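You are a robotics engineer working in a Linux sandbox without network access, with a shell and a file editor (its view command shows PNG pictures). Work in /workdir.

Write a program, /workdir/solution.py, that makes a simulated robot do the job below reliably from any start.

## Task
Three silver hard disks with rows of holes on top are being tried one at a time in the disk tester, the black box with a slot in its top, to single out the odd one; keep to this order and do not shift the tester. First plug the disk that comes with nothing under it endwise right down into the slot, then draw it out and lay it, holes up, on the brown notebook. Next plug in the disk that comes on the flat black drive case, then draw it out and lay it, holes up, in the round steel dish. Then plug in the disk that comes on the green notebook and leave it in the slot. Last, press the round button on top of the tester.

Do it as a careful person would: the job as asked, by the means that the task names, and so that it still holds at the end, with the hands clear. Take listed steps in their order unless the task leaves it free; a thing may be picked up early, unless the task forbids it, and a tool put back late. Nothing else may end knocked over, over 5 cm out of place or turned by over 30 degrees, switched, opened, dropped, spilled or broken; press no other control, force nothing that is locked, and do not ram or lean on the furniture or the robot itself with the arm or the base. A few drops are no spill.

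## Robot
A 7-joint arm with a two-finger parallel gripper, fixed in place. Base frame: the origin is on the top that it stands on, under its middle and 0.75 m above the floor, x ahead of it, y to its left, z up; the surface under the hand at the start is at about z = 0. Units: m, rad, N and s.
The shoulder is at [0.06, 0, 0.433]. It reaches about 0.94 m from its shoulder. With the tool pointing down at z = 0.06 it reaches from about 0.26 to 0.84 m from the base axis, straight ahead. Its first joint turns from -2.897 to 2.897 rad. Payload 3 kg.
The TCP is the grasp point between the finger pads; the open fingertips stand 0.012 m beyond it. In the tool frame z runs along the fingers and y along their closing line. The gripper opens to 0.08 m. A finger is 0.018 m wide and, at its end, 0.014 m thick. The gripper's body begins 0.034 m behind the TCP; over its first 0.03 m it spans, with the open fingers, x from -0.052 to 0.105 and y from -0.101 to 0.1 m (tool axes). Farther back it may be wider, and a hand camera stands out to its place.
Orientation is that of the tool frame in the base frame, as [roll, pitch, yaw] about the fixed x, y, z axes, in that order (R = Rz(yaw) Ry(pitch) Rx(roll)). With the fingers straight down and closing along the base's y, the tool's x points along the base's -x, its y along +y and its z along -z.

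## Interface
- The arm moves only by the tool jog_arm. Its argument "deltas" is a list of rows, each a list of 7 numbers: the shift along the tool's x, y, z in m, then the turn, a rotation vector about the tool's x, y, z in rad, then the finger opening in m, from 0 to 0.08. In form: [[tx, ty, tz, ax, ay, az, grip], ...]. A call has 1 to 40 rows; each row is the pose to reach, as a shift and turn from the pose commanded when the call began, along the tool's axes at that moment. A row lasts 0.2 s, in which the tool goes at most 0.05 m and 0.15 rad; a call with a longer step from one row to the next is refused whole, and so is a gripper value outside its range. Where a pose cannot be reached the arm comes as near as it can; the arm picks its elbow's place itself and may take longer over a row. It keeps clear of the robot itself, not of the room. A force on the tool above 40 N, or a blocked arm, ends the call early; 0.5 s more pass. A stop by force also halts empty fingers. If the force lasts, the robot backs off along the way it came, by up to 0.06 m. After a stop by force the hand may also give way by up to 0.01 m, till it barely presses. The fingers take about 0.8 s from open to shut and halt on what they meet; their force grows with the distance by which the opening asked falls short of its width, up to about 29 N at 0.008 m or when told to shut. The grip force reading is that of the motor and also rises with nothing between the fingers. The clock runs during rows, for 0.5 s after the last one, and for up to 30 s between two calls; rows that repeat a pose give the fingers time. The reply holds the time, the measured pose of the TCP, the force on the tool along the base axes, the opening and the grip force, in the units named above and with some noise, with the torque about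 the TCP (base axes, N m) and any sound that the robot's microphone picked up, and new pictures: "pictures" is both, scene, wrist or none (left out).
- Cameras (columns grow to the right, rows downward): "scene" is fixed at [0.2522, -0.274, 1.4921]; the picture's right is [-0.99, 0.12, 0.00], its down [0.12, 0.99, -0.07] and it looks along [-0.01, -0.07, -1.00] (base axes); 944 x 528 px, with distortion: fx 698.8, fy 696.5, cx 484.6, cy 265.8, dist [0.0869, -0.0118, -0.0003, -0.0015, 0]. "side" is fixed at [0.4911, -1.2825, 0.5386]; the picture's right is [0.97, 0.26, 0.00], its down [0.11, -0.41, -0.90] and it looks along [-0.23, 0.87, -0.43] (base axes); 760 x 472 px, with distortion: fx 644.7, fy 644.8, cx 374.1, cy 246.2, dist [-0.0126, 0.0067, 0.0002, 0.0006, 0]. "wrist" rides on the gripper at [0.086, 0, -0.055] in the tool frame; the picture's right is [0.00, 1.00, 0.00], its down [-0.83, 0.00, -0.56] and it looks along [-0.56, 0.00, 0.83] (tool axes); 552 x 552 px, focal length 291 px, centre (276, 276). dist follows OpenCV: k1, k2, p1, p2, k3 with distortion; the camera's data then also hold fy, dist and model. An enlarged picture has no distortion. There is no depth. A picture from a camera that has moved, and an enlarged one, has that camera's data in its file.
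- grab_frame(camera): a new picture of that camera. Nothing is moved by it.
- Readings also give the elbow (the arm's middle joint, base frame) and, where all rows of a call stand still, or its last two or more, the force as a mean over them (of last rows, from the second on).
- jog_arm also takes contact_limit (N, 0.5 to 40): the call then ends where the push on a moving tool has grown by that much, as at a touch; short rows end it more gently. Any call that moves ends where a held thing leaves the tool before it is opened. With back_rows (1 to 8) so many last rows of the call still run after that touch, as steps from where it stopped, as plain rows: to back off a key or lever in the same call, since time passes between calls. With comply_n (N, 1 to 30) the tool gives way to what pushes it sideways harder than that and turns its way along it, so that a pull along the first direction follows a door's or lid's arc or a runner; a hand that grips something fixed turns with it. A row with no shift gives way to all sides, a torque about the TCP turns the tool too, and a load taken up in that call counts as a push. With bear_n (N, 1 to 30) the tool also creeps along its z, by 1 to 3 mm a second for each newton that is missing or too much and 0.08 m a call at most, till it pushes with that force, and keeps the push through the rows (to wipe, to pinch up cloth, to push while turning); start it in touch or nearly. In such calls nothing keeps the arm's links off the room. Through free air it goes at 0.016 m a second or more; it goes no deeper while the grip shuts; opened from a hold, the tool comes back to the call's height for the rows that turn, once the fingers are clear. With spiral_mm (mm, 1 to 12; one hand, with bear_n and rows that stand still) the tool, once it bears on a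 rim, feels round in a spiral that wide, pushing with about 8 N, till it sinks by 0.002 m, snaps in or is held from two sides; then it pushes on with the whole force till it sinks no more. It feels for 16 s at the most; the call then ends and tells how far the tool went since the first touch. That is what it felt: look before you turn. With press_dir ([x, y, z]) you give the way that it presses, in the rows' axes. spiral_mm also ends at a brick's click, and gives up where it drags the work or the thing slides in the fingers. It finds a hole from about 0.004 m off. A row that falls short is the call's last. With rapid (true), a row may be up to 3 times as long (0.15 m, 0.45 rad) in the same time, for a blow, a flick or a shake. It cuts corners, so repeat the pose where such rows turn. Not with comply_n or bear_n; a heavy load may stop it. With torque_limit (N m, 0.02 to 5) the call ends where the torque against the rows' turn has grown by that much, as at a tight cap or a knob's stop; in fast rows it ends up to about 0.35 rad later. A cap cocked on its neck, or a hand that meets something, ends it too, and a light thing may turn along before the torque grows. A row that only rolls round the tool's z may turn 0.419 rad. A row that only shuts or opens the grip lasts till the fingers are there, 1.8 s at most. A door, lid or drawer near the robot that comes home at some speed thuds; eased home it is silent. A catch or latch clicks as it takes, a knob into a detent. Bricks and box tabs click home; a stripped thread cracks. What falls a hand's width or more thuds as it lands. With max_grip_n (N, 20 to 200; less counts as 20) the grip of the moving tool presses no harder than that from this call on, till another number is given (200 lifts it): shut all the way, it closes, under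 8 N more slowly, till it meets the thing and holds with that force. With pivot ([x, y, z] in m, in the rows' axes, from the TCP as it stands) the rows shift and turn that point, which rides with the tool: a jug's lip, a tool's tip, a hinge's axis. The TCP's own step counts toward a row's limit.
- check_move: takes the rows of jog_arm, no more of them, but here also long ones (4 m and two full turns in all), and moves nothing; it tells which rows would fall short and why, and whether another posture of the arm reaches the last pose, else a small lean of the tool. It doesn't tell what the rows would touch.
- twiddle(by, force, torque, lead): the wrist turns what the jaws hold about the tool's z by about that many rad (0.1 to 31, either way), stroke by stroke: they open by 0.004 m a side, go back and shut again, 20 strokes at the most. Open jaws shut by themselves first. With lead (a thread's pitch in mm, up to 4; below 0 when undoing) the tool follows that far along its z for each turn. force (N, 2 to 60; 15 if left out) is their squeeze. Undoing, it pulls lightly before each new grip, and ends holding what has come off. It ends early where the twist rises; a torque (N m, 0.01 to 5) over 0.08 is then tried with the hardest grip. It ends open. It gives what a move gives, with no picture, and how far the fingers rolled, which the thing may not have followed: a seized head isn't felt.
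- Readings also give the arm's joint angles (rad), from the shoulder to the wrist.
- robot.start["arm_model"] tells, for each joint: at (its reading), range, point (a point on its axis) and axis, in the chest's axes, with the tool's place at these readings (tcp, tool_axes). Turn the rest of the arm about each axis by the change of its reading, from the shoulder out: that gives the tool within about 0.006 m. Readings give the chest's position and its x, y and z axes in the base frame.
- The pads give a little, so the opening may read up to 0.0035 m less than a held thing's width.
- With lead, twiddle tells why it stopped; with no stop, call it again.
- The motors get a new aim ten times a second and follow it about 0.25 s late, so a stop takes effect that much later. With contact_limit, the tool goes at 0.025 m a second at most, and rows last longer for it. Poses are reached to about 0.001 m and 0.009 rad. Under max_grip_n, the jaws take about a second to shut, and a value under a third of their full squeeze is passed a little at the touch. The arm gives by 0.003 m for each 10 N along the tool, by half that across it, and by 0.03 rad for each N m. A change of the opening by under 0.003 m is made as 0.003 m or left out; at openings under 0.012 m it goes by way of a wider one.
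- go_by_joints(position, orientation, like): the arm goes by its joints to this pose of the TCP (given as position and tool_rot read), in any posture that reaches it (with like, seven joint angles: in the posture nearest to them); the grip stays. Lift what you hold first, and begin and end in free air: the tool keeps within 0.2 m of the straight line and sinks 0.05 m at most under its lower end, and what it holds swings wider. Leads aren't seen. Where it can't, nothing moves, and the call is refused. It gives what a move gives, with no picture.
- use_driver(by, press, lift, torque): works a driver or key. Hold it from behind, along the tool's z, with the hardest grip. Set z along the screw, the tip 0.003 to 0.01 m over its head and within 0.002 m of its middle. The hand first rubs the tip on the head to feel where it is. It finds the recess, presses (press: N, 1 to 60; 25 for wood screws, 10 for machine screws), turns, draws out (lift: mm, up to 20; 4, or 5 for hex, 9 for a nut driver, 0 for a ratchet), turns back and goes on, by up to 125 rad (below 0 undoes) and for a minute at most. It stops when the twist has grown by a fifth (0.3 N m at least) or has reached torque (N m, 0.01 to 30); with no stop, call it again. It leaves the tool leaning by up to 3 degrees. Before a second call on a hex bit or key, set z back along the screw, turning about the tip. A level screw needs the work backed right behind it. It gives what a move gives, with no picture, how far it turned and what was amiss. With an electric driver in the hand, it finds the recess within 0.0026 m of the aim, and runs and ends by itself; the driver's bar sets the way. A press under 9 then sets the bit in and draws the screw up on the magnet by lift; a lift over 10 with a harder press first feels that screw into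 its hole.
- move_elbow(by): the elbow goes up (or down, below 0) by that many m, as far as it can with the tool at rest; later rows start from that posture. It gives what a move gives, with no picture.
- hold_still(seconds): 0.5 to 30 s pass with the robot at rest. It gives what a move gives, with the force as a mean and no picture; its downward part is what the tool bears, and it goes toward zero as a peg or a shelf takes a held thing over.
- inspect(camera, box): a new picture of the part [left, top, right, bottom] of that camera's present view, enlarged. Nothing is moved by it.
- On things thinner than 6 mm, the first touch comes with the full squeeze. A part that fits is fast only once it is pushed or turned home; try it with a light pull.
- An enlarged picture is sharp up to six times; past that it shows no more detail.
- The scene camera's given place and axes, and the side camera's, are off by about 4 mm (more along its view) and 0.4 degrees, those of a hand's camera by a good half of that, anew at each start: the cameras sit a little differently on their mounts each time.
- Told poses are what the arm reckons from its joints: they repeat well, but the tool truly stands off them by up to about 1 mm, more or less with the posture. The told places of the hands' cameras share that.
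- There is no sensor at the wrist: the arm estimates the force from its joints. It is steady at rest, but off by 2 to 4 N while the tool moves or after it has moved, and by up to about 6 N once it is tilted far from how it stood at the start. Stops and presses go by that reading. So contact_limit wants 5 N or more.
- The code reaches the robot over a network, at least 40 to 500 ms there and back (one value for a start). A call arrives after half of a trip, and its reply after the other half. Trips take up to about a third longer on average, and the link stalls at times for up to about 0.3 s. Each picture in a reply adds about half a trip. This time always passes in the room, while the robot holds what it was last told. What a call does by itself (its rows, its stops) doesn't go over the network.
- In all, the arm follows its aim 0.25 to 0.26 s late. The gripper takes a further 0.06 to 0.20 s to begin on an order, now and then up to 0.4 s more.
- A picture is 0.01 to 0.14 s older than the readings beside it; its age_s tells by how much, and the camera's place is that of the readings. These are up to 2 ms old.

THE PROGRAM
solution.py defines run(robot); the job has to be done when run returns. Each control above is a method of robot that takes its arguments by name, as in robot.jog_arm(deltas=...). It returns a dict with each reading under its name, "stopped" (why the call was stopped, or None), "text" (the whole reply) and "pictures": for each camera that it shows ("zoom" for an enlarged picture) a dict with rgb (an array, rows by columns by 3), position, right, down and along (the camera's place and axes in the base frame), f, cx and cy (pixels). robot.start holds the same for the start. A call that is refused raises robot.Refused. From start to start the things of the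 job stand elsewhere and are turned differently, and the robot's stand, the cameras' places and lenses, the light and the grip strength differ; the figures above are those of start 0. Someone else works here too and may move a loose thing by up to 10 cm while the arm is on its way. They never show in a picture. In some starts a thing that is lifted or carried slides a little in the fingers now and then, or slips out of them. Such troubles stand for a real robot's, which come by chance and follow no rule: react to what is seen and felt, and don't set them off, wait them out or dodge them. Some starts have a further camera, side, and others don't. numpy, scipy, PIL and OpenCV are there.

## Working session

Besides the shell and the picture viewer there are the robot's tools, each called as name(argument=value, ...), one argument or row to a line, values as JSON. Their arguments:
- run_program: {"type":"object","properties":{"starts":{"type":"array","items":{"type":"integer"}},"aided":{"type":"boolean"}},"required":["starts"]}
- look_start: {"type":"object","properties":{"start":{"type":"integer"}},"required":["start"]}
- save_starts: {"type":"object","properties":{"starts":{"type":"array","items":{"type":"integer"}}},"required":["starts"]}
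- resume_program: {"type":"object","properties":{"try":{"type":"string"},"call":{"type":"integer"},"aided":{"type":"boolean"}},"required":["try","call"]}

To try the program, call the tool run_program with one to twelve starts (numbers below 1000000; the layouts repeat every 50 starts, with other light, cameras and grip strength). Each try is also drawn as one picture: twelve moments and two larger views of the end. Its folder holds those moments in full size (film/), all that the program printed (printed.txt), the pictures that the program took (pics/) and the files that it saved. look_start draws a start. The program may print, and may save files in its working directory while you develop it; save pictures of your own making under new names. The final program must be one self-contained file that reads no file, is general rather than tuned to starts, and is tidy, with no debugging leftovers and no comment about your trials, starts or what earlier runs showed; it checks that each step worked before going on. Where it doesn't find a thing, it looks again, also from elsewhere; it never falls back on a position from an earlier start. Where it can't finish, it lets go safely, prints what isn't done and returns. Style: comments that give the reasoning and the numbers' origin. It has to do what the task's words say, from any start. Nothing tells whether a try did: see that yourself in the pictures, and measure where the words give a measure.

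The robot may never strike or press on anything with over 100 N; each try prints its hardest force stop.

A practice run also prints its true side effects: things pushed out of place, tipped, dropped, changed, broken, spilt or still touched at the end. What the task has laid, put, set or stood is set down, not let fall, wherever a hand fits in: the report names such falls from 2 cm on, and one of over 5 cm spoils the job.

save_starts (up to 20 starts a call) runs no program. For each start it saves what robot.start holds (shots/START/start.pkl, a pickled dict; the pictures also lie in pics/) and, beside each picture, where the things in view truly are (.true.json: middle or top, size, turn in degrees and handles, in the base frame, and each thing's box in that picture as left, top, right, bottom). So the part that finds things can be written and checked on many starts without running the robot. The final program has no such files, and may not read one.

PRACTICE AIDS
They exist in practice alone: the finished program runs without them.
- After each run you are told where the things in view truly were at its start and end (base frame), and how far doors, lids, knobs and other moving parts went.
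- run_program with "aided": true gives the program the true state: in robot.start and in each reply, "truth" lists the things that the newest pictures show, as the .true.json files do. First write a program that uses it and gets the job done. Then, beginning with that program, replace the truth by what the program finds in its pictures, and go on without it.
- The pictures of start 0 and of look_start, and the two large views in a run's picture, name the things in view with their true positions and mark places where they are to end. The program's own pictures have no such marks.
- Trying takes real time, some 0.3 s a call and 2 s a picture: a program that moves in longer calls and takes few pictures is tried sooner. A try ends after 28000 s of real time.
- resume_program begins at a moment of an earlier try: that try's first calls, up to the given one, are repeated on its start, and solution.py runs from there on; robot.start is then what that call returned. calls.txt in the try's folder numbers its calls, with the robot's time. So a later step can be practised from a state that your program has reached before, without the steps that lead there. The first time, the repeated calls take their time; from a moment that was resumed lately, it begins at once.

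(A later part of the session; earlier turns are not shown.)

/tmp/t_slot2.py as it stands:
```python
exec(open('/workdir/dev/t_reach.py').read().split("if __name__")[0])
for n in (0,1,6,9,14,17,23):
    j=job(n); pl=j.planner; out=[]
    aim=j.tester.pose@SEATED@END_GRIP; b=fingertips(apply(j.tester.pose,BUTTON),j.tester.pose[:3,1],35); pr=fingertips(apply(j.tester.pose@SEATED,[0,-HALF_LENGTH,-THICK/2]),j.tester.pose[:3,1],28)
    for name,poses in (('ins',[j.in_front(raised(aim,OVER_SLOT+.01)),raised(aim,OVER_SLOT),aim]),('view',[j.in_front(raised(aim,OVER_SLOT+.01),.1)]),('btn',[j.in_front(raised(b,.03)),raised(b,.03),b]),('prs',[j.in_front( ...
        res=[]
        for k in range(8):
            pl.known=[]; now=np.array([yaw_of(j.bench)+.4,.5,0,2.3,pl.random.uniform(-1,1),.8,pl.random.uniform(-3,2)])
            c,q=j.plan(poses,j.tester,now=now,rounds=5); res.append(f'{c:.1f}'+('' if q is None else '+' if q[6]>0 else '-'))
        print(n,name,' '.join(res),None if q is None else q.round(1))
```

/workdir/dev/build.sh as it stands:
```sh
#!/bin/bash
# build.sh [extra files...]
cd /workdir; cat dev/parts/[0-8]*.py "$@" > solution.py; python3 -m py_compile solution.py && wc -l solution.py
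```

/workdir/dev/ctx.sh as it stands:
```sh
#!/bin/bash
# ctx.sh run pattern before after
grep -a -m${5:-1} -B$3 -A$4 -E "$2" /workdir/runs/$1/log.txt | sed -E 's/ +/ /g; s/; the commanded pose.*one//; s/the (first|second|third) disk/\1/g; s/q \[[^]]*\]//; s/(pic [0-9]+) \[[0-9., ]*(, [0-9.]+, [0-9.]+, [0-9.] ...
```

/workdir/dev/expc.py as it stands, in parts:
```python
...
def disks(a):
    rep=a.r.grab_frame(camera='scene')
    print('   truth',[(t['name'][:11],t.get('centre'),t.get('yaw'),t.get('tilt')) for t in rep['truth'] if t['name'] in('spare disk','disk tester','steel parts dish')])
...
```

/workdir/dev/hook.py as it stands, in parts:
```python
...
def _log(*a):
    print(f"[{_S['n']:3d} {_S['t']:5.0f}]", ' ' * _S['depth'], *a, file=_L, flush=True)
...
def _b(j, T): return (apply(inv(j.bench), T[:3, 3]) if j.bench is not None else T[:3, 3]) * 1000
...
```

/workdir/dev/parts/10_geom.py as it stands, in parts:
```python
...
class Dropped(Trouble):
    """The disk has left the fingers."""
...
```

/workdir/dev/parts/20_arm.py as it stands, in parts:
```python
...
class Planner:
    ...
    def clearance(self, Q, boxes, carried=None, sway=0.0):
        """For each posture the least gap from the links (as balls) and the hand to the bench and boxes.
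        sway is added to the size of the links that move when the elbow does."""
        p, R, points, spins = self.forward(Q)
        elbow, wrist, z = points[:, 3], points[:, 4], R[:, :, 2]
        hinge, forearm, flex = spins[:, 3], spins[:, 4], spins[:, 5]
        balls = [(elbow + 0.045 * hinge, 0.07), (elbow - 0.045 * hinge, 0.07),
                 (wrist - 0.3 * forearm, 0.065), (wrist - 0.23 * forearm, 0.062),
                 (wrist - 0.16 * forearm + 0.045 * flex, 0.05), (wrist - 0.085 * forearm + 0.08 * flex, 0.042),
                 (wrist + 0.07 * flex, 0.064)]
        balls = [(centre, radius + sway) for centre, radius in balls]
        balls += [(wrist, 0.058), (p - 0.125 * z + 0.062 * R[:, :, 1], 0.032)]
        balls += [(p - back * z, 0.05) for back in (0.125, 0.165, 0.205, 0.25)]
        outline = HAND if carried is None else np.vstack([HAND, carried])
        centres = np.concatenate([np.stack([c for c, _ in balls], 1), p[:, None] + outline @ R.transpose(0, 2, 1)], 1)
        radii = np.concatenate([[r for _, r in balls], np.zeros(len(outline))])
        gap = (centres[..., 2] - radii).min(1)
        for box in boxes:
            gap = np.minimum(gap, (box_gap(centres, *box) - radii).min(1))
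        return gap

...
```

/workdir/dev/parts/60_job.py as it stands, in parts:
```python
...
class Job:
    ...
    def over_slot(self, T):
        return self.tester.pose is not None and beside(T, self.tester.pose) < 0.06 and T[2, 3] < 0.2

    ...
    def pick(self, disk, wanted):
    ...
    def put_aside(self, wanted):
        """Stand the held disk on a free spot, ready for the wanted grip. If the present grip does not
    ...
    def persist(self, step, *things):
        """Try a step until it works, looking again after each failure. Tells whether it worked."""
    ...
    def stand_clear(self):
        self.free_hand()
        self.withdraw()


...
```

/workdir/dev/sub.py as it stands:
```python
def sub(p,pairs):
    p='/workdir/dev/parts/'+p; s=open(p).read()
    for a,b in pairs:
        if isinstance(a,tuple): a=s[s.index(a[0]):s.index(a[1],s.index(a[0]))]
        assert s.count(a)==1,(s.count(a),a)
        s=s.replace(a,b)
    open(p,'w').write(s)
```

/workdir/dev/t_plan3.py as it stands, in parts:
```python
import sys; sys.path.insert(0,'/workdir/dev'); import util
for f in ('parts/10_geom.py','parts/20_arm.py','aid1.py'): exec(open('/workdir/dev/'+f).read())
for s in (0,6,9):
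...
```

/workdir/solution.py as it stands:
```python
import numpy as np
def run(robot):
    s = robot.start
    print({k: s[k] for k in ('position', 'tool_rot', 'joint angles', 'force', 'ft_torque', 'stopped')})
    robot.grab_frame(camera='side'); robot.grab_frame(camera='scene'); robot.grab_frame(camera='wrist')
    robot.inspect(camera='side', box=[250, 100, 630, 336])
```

View /tmp/m.png

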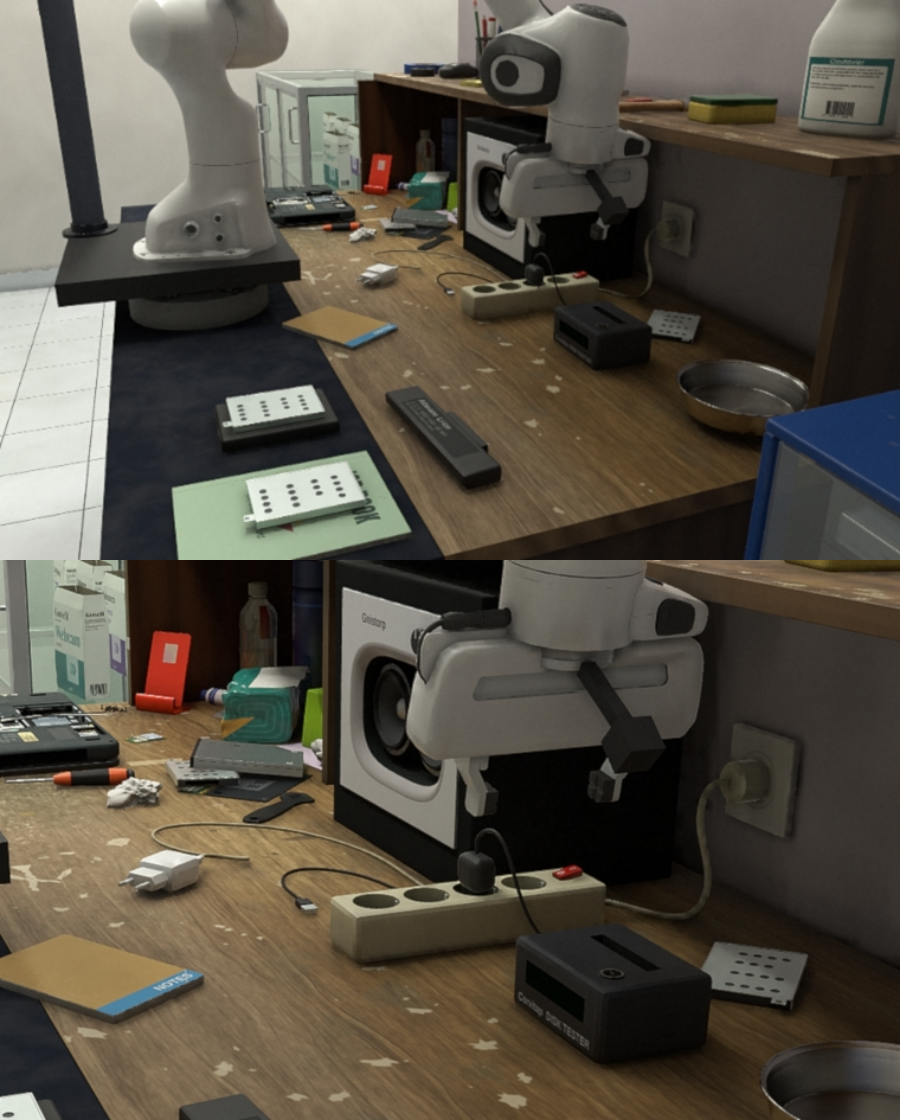

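```bash
cd /workdir/dev; cat > /tmp/e4.py <<'E'
from sub import sub
sub('20_arm.py',[
('''        balls += [(wrist, 0.058), (p - 0.125 * z + 0.062 * R[:, :, 1], 0.032)]
''','''        balls += [(wrist, 0.058)] + [(p - 0.125 * z + aside * R[:, :, 1], 0.034) for aside in (-0.064, 0.064)]
''')])
E
PYTHONPATH=. python3 /tmp/e4.py; cd ..; grep -a -h "left the tool" runs/0[2-4]*/log.txt | grep -a ">>" | sed -E 's/.*>> //' | cut -c1-50 | sort | uniq -c; for f in runs/0[2-4]*/log.txt; do grep -a -B2 -A1 ">> jog_arm.*left the tool" $f | cut -c1-110; done | head -40; OMP_NUM_THREADS=1 python3 /tmp/t_slot2.py | cut -c1-100 | grep -E "^(1|23) "
```

```text
     36 go_by_joints the held thing left the tool; the com
      5 jog_arm stopped in row 2: the held thing left the 
      2 jog_arm stopped in row 3: the held thing left the 
     14 jog_arm stopped in row 4: the held thing left the 
     12 jog_arm stopped in row 5: the held thing left the 
      1 jog_arm stopped in row 7: the held thing left the 
[ 56    54]    sight the first disk pic 34 0.94 moved 0.5 at [-144.8 -461.3    9.3] err [-0.4  0.1 -0.3] tilt 
[ 58    57]    lower False left 0.3 F 0.1
[ 60    60]    >> jog_arm stopped in row 5: the held thing left the tool; the commanded pose is now the measur
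[ 60    60]    TROUBLE in pick : the disk slipped out of the fingers pic 34 scores []
--
[160   194]    sight the first disk pic 58 0.96 moved 0.4 at [-143.7 -458.7   50.3] err [-1.3 -0.  -0.3] tilt 
[162   197]    lower False left 0.2 F 0.7
[164   200]    >> jog_arm stopped in row 4: the held thing left the tool; the commanded pose is now the measur
[164   200]    TROUBLE in pick : the disk slipped out of the fingers pic 58 scores []
--
[293   379]    lower False left 0.5 F 0.2
[296   382]    look pic 90 0.94 in hand [ 0.3 -0.3  0.1] [ 0.2 -0.1 -0.1] err [-0.9  0.2 -0. ] tilt 89.8/90
[297   384]   >> jog_arm stopped in row 3: the held thing left the tool; the commanded pose is now the measure
[297   384]   TROUBLE in travel : the disk slipped out of the fingers pic 90 scores []
[139   191]    look pic 41 0.98 in hand [-0.3  0.5 -0.1] [ 0.1 -0.1  0.1] err [ 0.9  0.6 -0.6] tilt 0.1/0
[139   191]   put_aside
[140   193]    >> jog_arm stopped in row 2: the held thing left the tool; the commanded pose is now the measur
[140   193]    TROUBLE in travel : the disk slipped out of the fingers pic 41 scores []
--
[152   207]    look pic 45 0.98 in hand [0.  0.2 0.6] [ 0.1  0.2 -0.3] err [ 0.4  0.5 -0.5] tilt 0.2/0
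[152   207]   put_aside
[153   210]    >> jog_arm stopped in row 2: the held thing left the tool; the commanded pose is now the measur
[153   210]    TROUBLE in travel : the disk slipped out of the fingers pic 45 scores []
[132   168]    sight the second disk pic 40 0.97 moved 0.4 at [  40.4 -490.9   27.8] err [-0.8 -0.8 -0.2] tilt
[135   172]    lower False left -0.2 F 4.2
[137   175]    >> jog_arm stopped in row 4: the held thing left the tool; the commanded pose is now the measur
[137   175]    TROUBLE in pick : the disk slipped out of the fingers pic 40 scores []
[ 37    41]    look pic 19 0.97 in hand [-0.9  0.4  0.3] [-0.2  0.2 -0.5] err [-0.9 -0.9 -0.9] tilt 0.1/0
[ 37    41]   put_aside
[ 38    45]    >> jog_arm stopped in row 3: the held thing left the tool; the commanded pose is now the measur
[ 38    45]    TROUBLE in travel : the disk slipped out of the fingers pic 19 scores []
--
[ 47    56]    lower False left -0.1 F 2.3
[ 48    56]    sight the first disk pic 23 0.98 moved 0.1 at [-107.6 -491.9   12. ] err [-0.2 -0.5 -0. ] tilt 
[ 50    59]    >> jog_arm stopped in row 4: the held thing left the tool; the commanded pose is now the measur
[ 50    59]    TROUBLE in pick : the disk slipped out of the fingers pic 23 scores []
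[140   245]    lower False left 0.2 F 1.5
[141   245]    sight the first disk pic 45 0.83 moved 1.2 at [ -94.4 -477.6   53. ] err [-1.6  0.7 -0. ] tilt 
[143   249]    >> jog_arm stopped in row 5: the held thing left the tool; the commanded pose is now the measur
[143   249]    TROUBLE in pick : the disk slipped out of the fingers pic 45 scores []
1 ins 2.1- 2.9- 2.8- 2.7- 2.2- 2.9- 1.9- 1.9- [-1.1  1.   0.9  2.2 -1.2  0.3 -3.3]
1 view 0.8+ 0.5+ 0.7+ 0.4+ 0.3+ 0.6+ 0.6+ 0.3+ [-0.   0.5  0.   2.2  1.3  0.3  1.1]
1 btn 1.5+ 1.8+ 1.2+ 2.3- 1.5+ 1.2+ 1.3+ 1.3+ [-0.9  0.9  0.8  2.2  0.2 -0.1  1.6]
1 prs 3.2- 2.7- 2.3- 2.2- 2.1- 2.5- 2.6- 3.1- [-1.1  1.   0.9  2.2 -1.2  0.2 -3.3]
23 ins 3.0- 3.7- 3.6- 3.5- 3.0- 3.8- 2.8- 2.7- [-2.2  1.3  1.1  2.1 -1.4  0.6 -3.4]
23 view 0.8+ 0.4+ 0.7+ 0.3+ 0.2+ 0.6+ 0.5+ 0.3+ [-0.9  0.5  0.   2.1  1.2  0.4  1.1]
23 btn 1.5+ 1.8+ 1.1+ 2.1+ 1.4+ 1.1+ 1.2+ 1.2+ [-1.8  1.   0.7  2.1  0.2  0.   1.6]
23 prs 3.9- 3.4- 3.1- 2.9- 2.9- 3.3- 3.3- 3.8- [-2.1  1.4  1.1  2.1 -1.5  0.6 -3.3]
```

```bash
cd /workdir; cat > dev/stress2.py <<'E'


# ======== stress test: let the disk go over or in the slot
_R = np.random.default_rng(int(time.time())); _S['left'] = 4
_call2 = Arm.call
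def _c2(self, control, **k):
    j = _S['job']
    if self.holding and control == 'jog_arm' and j.over_slot(self.tool) and _S['left'] and len(k['deltas']) > 3 and _R.random() < 0.3:
        _S['left'] -= 1
        k['deltas'] = k['deltas'][:1 + int(_R.integers(len(k['deltas'])))]
        _call2(self, control, **k); self.holding = False
        _call2(self, 'jog_arm', deltas=[[0.0] * 6 + [0.076]] * 2); _call2(self, 'jog_arm', deltas=[[0.0] * 6 + [0.076]] * 2)
        _log('INJECT at', _b(j, self.tool), control)
        raise Dropped('injected')
    return _call2(self, control, **k)
Arm.call = _c2
def run(robot):
    job = Job(robot); d = job.disks[0]
    steps = [(job.survey,), (job.calibrate,), (job.register,)] + [(job.plug, d), (job.put_aside_, d), (job.plug, d), (job.put_aside_, d), (job.plug, d)]
    for n, s in enumerate(steps):
        if not job.persist(*s): print('FAILED at step', n); break
        if not _S['left']: break
    job.stand_clear()
def _pa(self, d):
    self.pick(d, END_GRIP); self.put_aside(END_GRIP)
Job.put_aside_ = _pa
E
dev/build.sh dev/hook.py dev/stress2.py
```

```text
1839 solution.py
```

run_program(
  starts=[51,52,57,59],
  aided=true,
)

```text
start 51: the program ran to its end; ended at 353 s after 264 calls; force stops 0; side effects: none; picture: runs/044_start51/film.png
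truly, at the start (base frame, m): spare disk middle [0.279, -0.216, 0.005], turned 45.0 degrees; disk tester bay top [0.693, 0.057, 0.02], turned -45.0 degrees; brown notebook middle [0.383, -0.063, 0.004], turned -12.0 degrees; spare disk middle [0.386, -0.322, 0.021], turned 45.0 degrees; steel parts dish middle [0.865, -0.07, 0.021], turned -32.0 degrees; spare disk middle [0.506, -0.442, 0.012], turned 45.0 degrees; test button middle [0.695, 0.009, 0.055], slid to -0.0 (shut 0.0, open 0.002); usb stick middle [0.587, 0.29, 0.328], turned 15.0 degrees; speaker volume knob middle [0.448, 0.307, 0.222], turned to 0.0 degrees (shut 0.0, open 270.0); black power adapter middle [0.542, 0.189, 0.039], turned -45.0 degrees; pliers middle [0.557, 0.39, 0.331], turned 35.0 degrees; disk tester cord middle [0.619, 0.16, 0.031]; power strip middle [0.539, 0.185, 0.021], turned -45.0 degrees; power strip switch middle [0.603, 0.25, 0.045], turned to -12.0 degrees (shut -12.0, open 12.0); sponge middle [0.82, 0.128, 0.339]; small white plug middle [0.435, 0.18, 0.004], turned 109.0 degrees
truly, at the end (base frame, m): spare disk middle [0.694, 0.057, 0.076], turned -131.0 degrees; disk tester bay top [0.693, 0.057, 0.02], turned -45.0 degrees; brown notebook middle [0.383, -0.063, 0.004], turned -12.0 degrees; spare disk middle [0.386, -0.322, 0.021], turned 45.0 degrees; steel parts dish middle [0.865, -0.07, 0.021], turned -32.0 degrees; spare disk middle [0.506, -0.442, 0.012], turned 45.0 degrees; test button middle [0.695, 0.01, 0.055], slid to -0.0 (shut 0.0, open 0.002); disk tester middle [0.686, 0.05, 0.028], turned -45.0 degrees; disk tester cord middle [0.619, 0.16, 0.031]; black power adapter middle [0.542, 0.189, 0.039], turned -45.0 degrees; power strip middle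 [0.539, 0.185, 0.021], turned -45.0 degrees; power strip switch middle [0.603, 0.25, 0.045], turned to -12.0 degrees (shut -12.0, open 12.0); sponge middle [0.82, 0.128, 0.339]; brown notebook cover middle [0.384, -0.064, 0.008], turned to -0.0 degrees (shut 0.0, open 180.0); small white plug middle [0.435, 0.18, 0.004], turned 109.0 degrees; laptop battery middle [0.58, -0.268, 0.009], turned -40.0 degrees
truly, parts that move: test button slides from 0 (shut) to 2 (open) mm: -0 at the start, -0 to -0 on the way, -0 at the end; speaker volume knob turns from 0 (shut) to 270 (open) degrees: 0 at the start, 0 to 0 on the way, 0 at the end; power strip switch turns from -12 (shut) to 12 (open) degrees: -12 at the start, -12 to -12 on the way, -12 at the end; brown notebook cover turns from 0 (shut) to 180 (open) degrees: -0 at the start, -0 to -0 on the way, -0 at the end; green notebook cover turns from 0 (shut) to 180 (open) degrees: -0 at the start, -0 to -0 on the way, -0 at the end
Trouble: injected.
Trouble: injected.
Trouble: injected.
Trouble: injected.

start 52: the program ran to its end; ended at 653 s after 397 calls; force stops 0; side effects: none; picture: runs/044_start52/film.png
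truly, at the start (base frame, m): spare disk middle [0.279, -0.216, 0.005], turned 45.0 degrees; disk tester bay top [0.693, 0.057, 0.02], turned -45.0 degrees; brown notebook middle [0.377, -0.067, 0.004], turned -54.0 degrees; spare disk middle [0.385, -0.322, 0.021], turned 45.0 degrees; steel parts dish middle [0.763, -0.153, 0.021], turned 95.0 degrees; spare disk middle [0.506, -0.442, 0.012], turned 45.0 degrees; test button middle [0.695, 0.009, 0.055], slid to -0.0 (shut 0.0, open 0.002); laptop battery middle [0.58, -0.268, 0.009], turned -40.0 degrees; external drive middle [0.389, -0.318, 0.008], turned -45.0 degrees; brown notebook cover middle [0.377, -0.068, 0.008], turned to -0.0 degrees (shut 0.0, open 180.0); green notebook cover middle [0.502, -0.46, 0.007], turned to -0.0 degrees (shut 0.0, open 180.0); green notebook middle [0.502, -0.46, 0.003], turned -45.0 degrees; disk tester middle [0.686, 0.05, 0.028], turned -45.0 degrees
truly, at the end (base frame, m): spare disk middle [0.516, -0.107, 0.056], turned 112.0 degrees; disk tester bay top [0.693, 0.057, 0.02], turned -45.0 degrees; brown notebook middle [0.377, -0.067, 0.004], turned -54.0 degrees; spare disk middle [0.385, -0.322, 0.021], turned 45.0 degrees; steel parts dish middle [0.763, -0.153, 0.021], turned 95.0 degrees; spare disk middle [0.506, -0.442, 0.012], turned 45.0 degrees; test button middle [0.695, 0.009, 0.055], slid to -0.0 (shut 0.0, open 0.002); brown notebook cover middle [0.377, -0.068, 0.008], turned to -0.0 degrees (shut 0.0, open 180.0); laptop battery middle [0.58, -0.268, 0.009], turned -40.0 degrees; disk tester middle [0.686, 0.05, 0.028], turned -45.0 degrees; external drive middle [0.389, -0.318, 0.008], turned -45.0 degrees; disk tester cord middle [0.619,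 0.16, 0.031]; black power adapter middle [0.542, 0.189, 0.039], turned -45.0 degrees; power strip middle [0.539, 0.185, 0.021], turned -45.0 degrees; small white plug middle [0.435, 0.18, 0.004], turned 109.0 degrees; black usb plug middle [0.388, 0.193, 0.004], turned -137.0 degrees
truly, parts that move: test button slides from 0 (shut) to 2 (open) mm: -0 at the start, -0 to 0.4 on the way, -0 at the end; brown notebook cover turns from 0 (shut) to 180 (open) degrees: -0 at the start, -0 to -0 on the way, -0 at the end; green notebook cover turns from 0 (shut) to 180 (open) degrees: -0 at the start, -0 to -0 on the way, -0 at the end; speaker volume knob turns from 0 (shut) to 270 (open) degrees: 0 at the start, 0 to 0 on the way, 0 at the end; power strip switch turns from -12 (shut) to 12 (open) degrees: -12 at the start, -12 to -12 on the way, -12 at the end
Trouble: injected.
Trouble: the disk slipped out of the fingers.
Trouble: the disk slipped out of the fingers.
Trouble: injected.
Trouble: injected.
Trouble: injected.
Trouble: the disk slipped out of the fingers.

start 57: the program ran to its end; ended at 578 s after 424 calls; force stops 0; side effects: none; picture: runs/044_start57/film.png
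truly, at the start (base frame, m): spare disk middle [0.35, 0.045, 0.005], turned 90.0 degrees; disk tester bay top [0.45, 0.53, 0.02], turned 0.0 degrees; brown notebook middle [0.216, 0.19, 0.004], turned -34.0 degrees; spare disk middle [0.5, 0.045, 0.021], turned 90.0 degrees; steel parts dish middle [0.691, 0.512, 0.021], turned -138.0 degrees; spare disk middle [0.67, 0.045, 0.012], turned 90.0 degrees; test button middle [0.485, 0.498, 0.055], slid to -0.0 (shut 0.0, open 0.002); speaker volume knob middle [0.1, 0.534, 0.222], turned to 0.0 degrees (shut 0.0, open 270.0); black power adapter middle [0.25, 0.517, 0.039], turned 0.0 degrees; usb stick middle [0.21, 0.62, 0.328], turned 60.0 degrees; power strip middle [0.25, 0.512, 0.021], turned 0.0 degrees; small white plug middle [0.181, 0.434, 0.004], turned 154.0 degrees; disk tester cord middle [0.325, 0.551, 0.031]; black usb plug middle [0.138, 0.411, 0.004], turned -92.0 degrees; paint brush middle [0.35, 0.67, 0.331], turned 86.0 degrees; power strip switch middle [0.25, 0.604, 0.045], turned to -12.0 degrees (shut -12.0, open 12.0)
truly, at the end (base frame, m): spare disk middle [0.399, 0.209, 0.056], turned 154.0 degrees; disk tester bay top [0.45, 0.53, 0.02], turned 0.0 degrees; brown notebook middle [0.216, 0.19, 0.004], turned -34.0 degrees; spare disk middle [0.5, 0.045, 0.021], turned 90.0 degrees; steel parts dish middle [0.691, 0.512, 0.021], turned -138.0 degrees; spare disk middle [0.67, 0.045, 0.012], turned 90.0 degrees; test button middle [0.485, 0.498, 0.055], slid to -0.0 (shut 0.0, open 0.002); external drive middle [0.5, 0.05, 0.008], turned 0.0 degrees; laptop battery middle [0.6, 0.22, 0.009], turned 5.0 degrees; brown notebook cover middle [0.216, 0.19, 0.008], turned to -0.0 degrees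 (shut 0.0, open 180.0); disk tester middle [0.45, 0.52, 0.028], turned 0.0 degrees; green notebook cover middle [0.68, 0.03, 0.007], turned to -0.0 degrees (shut 0.0, open 180.0); green notebook middle [0.68, 0.03, 0.003], turned 0.0 degrees; small white plug middle [0.181, 0.434, 0.004], turned 154.0 degrees; black power adapter middle [0.25, 0.517, 0.039], turned 0.0 degrees; black usb plug middle [0.138, 0.411, 0.004], turned -92.0 degrees
truly, parts that move: test button slides from 0 (shut) to 2 (open) mm: -0 at the start, -0 to -0 on the way, -0 at the end; speaker volume knob turns from 0 (shut) to 270 (open) degrees: 0 at the start, 0 to 0 on the way, 0 at the end; power strip switch turns from -12 (shut) to 12 (open) degrees: -12 at the start, -12 to -12 on the way, -12 at the end; brown notebook cover turns from 0 (shut) to 180 (open) degrees: -0 at the start, -0 to -0 on the way, -0 at the end; green notebook cover turns from 0 (shut) to 180 (open) degrees: -0 at the start, -0 to -0 on the way, -0 at the end
Trouble: the disk slipped out of the fingers.
Trouble: the disk slipped out of the fingers.
Trouble: injected.
Trouble: the first disk has slid too far to clear the tester.
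Trouble: injected.
Trouble: the first disk has slid too far to clear the tester.
Trouble: the disk slipped out of the fingers.
Trouble: injected.
Trouble: injected.

start 59: the program ran to its end; ended at 219 s after 140 calls; force stops 0; side effects: spare disk was dropped, not set down; picture: runs/044_start59/film.png
truly, at the start (base frame, m): spare disk middle [0.209, -0.216, 0.005], turned 45.0 degrees; disk tester bay top [0.622, 0.057, 0.02], turned -45.0 degrees; brown notebook middle [0.296, -0.03, 0.004], turned -76.0 degrees; spare disk middle [0.315, -0.322, 0.021], turned 45.0 degrees; steel parts dish middle [0.586, -0.133, 0.021], turned 144.0 degrees; spare disk middle [0.435, -0.442, 0.012], turned 45.0 degrees; test button middle [0.624, 0.009, 0.055], slid to -0.0 (shut 0.0, open 0.002); green notebook cover middle [0.432, -0.46, 0.007], turned to -0.0 degrees (shut 0.0, open 180.0); green notebook middle [0.432, -0.459, 0.003], turned -45.0 degrees; external drive middle [0.318, -0.318, 0.008], turned -45.0 degrees; laptop battery middle [0.509, -0.268, 0.009], turned -40.0 degrees
truly, at the end (base frame, m): spare disk middle [0.699, 0.153, 0.005], turned 61.0 degrees; disk tester bay top [0.622, 0.057, 0.02], turned -45.0 degrees; brown notebook middle [0.296, -0.03, 0.004], turned -76.0 degrees; spare disk middle [0.315, -0.322, 0.021], turned 45.0 degrees; steel parts dish middle [0.586, -0.133, 0.021], turned 144.0 degrees; spare disk middle [0.435, -0.442, 0.012], turned 45.0 degrees; test button middle [0.624, 0.009, 0.055], slid to -0.0 (shut 0.0, open 0.002); disk tester middle [0.615, 0.05, 0.028], turned -45.0 degrees; disk tester cord middle [0.549, 0.16, 0.031]; black power adapter middle [0.472, 0.189, 0.039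], turned -45.0 degrees; power strip middle [0.468, 0.185, 0.021], turned -45.0 degrees; laptop battery middle [0.509, -0.268, 0.009], turned -40.0 degrees; brown notebook cover middle [0.296, -0.03, 0.008], turned to -0.0 degrees (shut 0.0, open 180.0); power strip switch middle [0.533, 0.25, 0.045], turned to -12.0 degrees (shut -12.0, open 12.0); sponge middle [0.749, 0.128, 0.339]; small white plug middle [0.364, 0.18, 0.004], turned 109.0 degrees
truly, parts that move: test button slides from 0 (shut) to 2 (open) mm: -0 at the start, -0 to -0 on the way, -0 at the end; green notebook cover turns from 0 (shut) to 180 (open) degrees: -0 at the start, -0 to -0 on the way, -0 at the end; brown notebook cover turns from 0 (shut) to 180 (open) degrees: -0 at the start, -0 to -0 on the way, -0 at the end; speaker volume knob turns from 0 (shut) to 270 (open) degrees: 0 at the start, 0 to 0 on the way, 0 at the end; power strip switch turns from -12 (shut) to 12 (open) degrees: -12 at the start, -12 to -12 on the way, -12 at the end
Trouble: injected.
Trouble: injected.
Trouble: there is no room to reach the first disk.
Trouble: there is no room to reach the first disk.
Trouble: there is no room to reach the first disk.
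Trouble: there is no room to reach the first disk.
Trouble: there is no room to reach the first disk.
Trouble: there is no room to reach the first disk.
Trouble: there is no room to reach the first disk.
Trouble: there is no room to reach the first disk.
FAILED at step 3
```

```bash
cd /workdir; for d in runs/044_start5[1279]; do echo == $d; grep -a -A4 -E "INJECT" $d/log.txt | grep -a -E "INJECT|sight|search" | sed -E 's/ +/ /g; s/(pic [0-9]+) \[[0-9., ]*\]/\1/; s/the first disk//' | cut -c1-130; done; W=150 dev/ctx.sh 044_start57 "slid too far" 16 14
```

```text
== runs/044_start51
[ 98 123] INJECT at [ 1.3 -4.2 102.3] jog_arm
[105 133] sight  pic 33 0.77 moved 6.1 at [-0.5 9.1 74.4] err [0.5 2. 0.8] tilt 90.0/94
[123 156] INJECT at [ -0.7 -28. 146.9] jog_arm
[129 164] search  wrist pic 39 -> [(0.83, [677.0, 42.0, 106.0], 'err [ 0. 0.7 -0.7] tilt 89.7/90')]
[177 232] INJECT at [ 0.5 -13.4 142.2] jog_arm
[184 242] search  wrist pic 53 -> [(0.81, [690.0, 55.0, 106.0], 'err [ 0.4 0.5 -0.5] tilt 89.3/90')]
[196 259] INJECT at [ -0.1 -18.4 163.6] jog_arm
[201 266] search  wrist pic 57 -> [(0.81, [690.0, 56.0, 106.0], 'err [ 0.3 1.2 -0.4] tilt 89.3/90')]
== runs/044_start52
[ 86 117] INJECT at [ -0.1 -28.8 147.2] jog_arm
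[ 93 127] search  wrist pic 34 -> []
[243 409] INJECT at [ 0.5 -0.7 129.9] jog_arm
[251 420] search  wrist pic 73 -> []
[268 448] INJECT at [ 0.7 -60.4 143.5] jog_arm
[276 460] search  wrist pic 79 -> [(0.81, [603.0, -28.0, 10.0], 'err [ 0.2 0.8 -0.2] tilt 0.5/0')]
[341 558] INJECT at [ 0.6 -0.3 114.6] jog_arm
[348 569] sight  pic 95 0.75 moved 5.2 at [ 1.3 3.9 78.5] err [-2.1 -0.3 0.3] tilt 87.3/90
== runs/044_start57
[143 186] INJECT at [ 0.3 -0.7 105. ] jog_arm
[151 197] sight  pic 46 0.76 moved 17.6 at [ 0.7 7.2 80.9] err [0.3 2.5 1.9] tilt 79.2/88
[190 247] INJECT at [ -6.1 -7.9 108.1] jog_arm
[365 498] INJECT at [ -0.2 -1.9 109.9] jog_arm
[372 508] sight  pic 99 0.82 moved 10.4 at [-2.1 10.9 78. ] err [-1.2 2.8 0.7] tilt 86.1/93
[390 530] INJECT at [ -0.7 -57.2 143.8] jog_arm
[397 540] search  wrist pic 105 -> [(0.88, [449.0, 405.0, 10.0], 'err [-0.7 0.7 -0.2] tilt 0.8/0')]
== runs/044_start59
[ 86 115] INJECT at [ 0.4 -0.5 105. ] jog_arm
[ 94 126] sight  pic 30 0.76 moved 6.2 at [-0.8 5.1 77.7] err [ 0.4 -0.4 -0.3] tilt 86.9/89
[113 149] INJECT at [ 0.2 -30.7 150.4] jog_arm
[119 158] search  wrist pic 37 -> []
[151 197] pick first
[151 197] grip [1]
[156 206] travel [ 3.4 -5.7 145. ]  gap 14 
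[157 206] sight first pic 47 0.60 moved 19.6 at [ 1.7 8.2 72.6] err [ 1.3 -0.5 -4.3] tilt 91.9/94
[158 207] LINK <<< 4 [0.6 0.8 0.3 1.9 0.6 0.2 1.8]
[159 207] sight first pic 48 0.81 moved 4.4 at [ 0.6 6. 74.2] err [-0.8 -1.5 -2.6] tilt 92.8/93
[160 209] LINK <<< 4 [0.7 0.8 0.3 1.9 0.6 0.2 1.9]
[161 211] LINK <<< -4 [0.7 0.8 0.3 1.9 0.7 0.2 1.8]
[161 211] lower False left 0.5 F 1.4
[162 211] sight first pic 49 0.88 moved 3.7 at [ 0.9 4.4 74. ] err [-0.4 -2.4 -2.9] tilt 90.6/91
[163 213] LINK <<< -4 [0.7 0.8 0.3 1.9 0.7 0.2 1.8]
[164 214] LINK <<< -2 [0.7 0.8 0.3 1.9 0.7 0.2 1.8]
[165 214] look pic 50 0.87 in hand [-2.8 0.8 -0.3] [-0. 2.2 -0.5] err [-0.1 -1.7 -3.3] tilt 90.4/91
[165 214] insert
[166 216] LINK <<< -2 [0.7 0.8 0.3 1.9 0.7 0.2 1.8]
[167 216] look pic 51 0.89 in hand [-3. 0.9 -0.1] [-0. 2.2 -0.5] err [-0.1 -1.6 -3.4] tilt 90.4/91
[167 216] TROUBLE in travel : first has slid too far to clear the tester pic 51 scores []
[167 216] recover
[167 216] put_aside
[168 216] look pic 52 0.89 in hand [-2.9 1. -0.2] [-0.1 2.2 -0.5] err [-0. -1.6 -3.2] tilt 90.4/91
[168 216] TROUBLE in travel : first has slid too far to clear the tester pic 52 scores []
[169 220] LINK <<< -4 [0.7 0.8 0.3 1.9 0.7 0.2 1.8]
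[170 221] LINK <<< -5 [0.7 0.8 0.3 1.9 0.7 0.2 1.8]
[170 221] lower True left 102.2 F 1.6
[171 222] LINK <<< -5 [0.7 0.8 0.3 1.9 0.7 0.2 1.7]
[172 224] LINK <<< -2 [0.7 0.8 0.3 1.9 0.7 0.2 1.8]
[175 228] travel [ 26.2 -125.8 143.7]  gap 96 
[176 228] search first wrist pic 53 [.., 0.62, 0.61, 0.61] []
[176 228] sight first pic 53 moved 16.7 at [-2.9 3.1 78. ] err [ 0.1 -0.4 1.3] tilt 81.7/86
[176 228] plug first
[176 228] pick first
```

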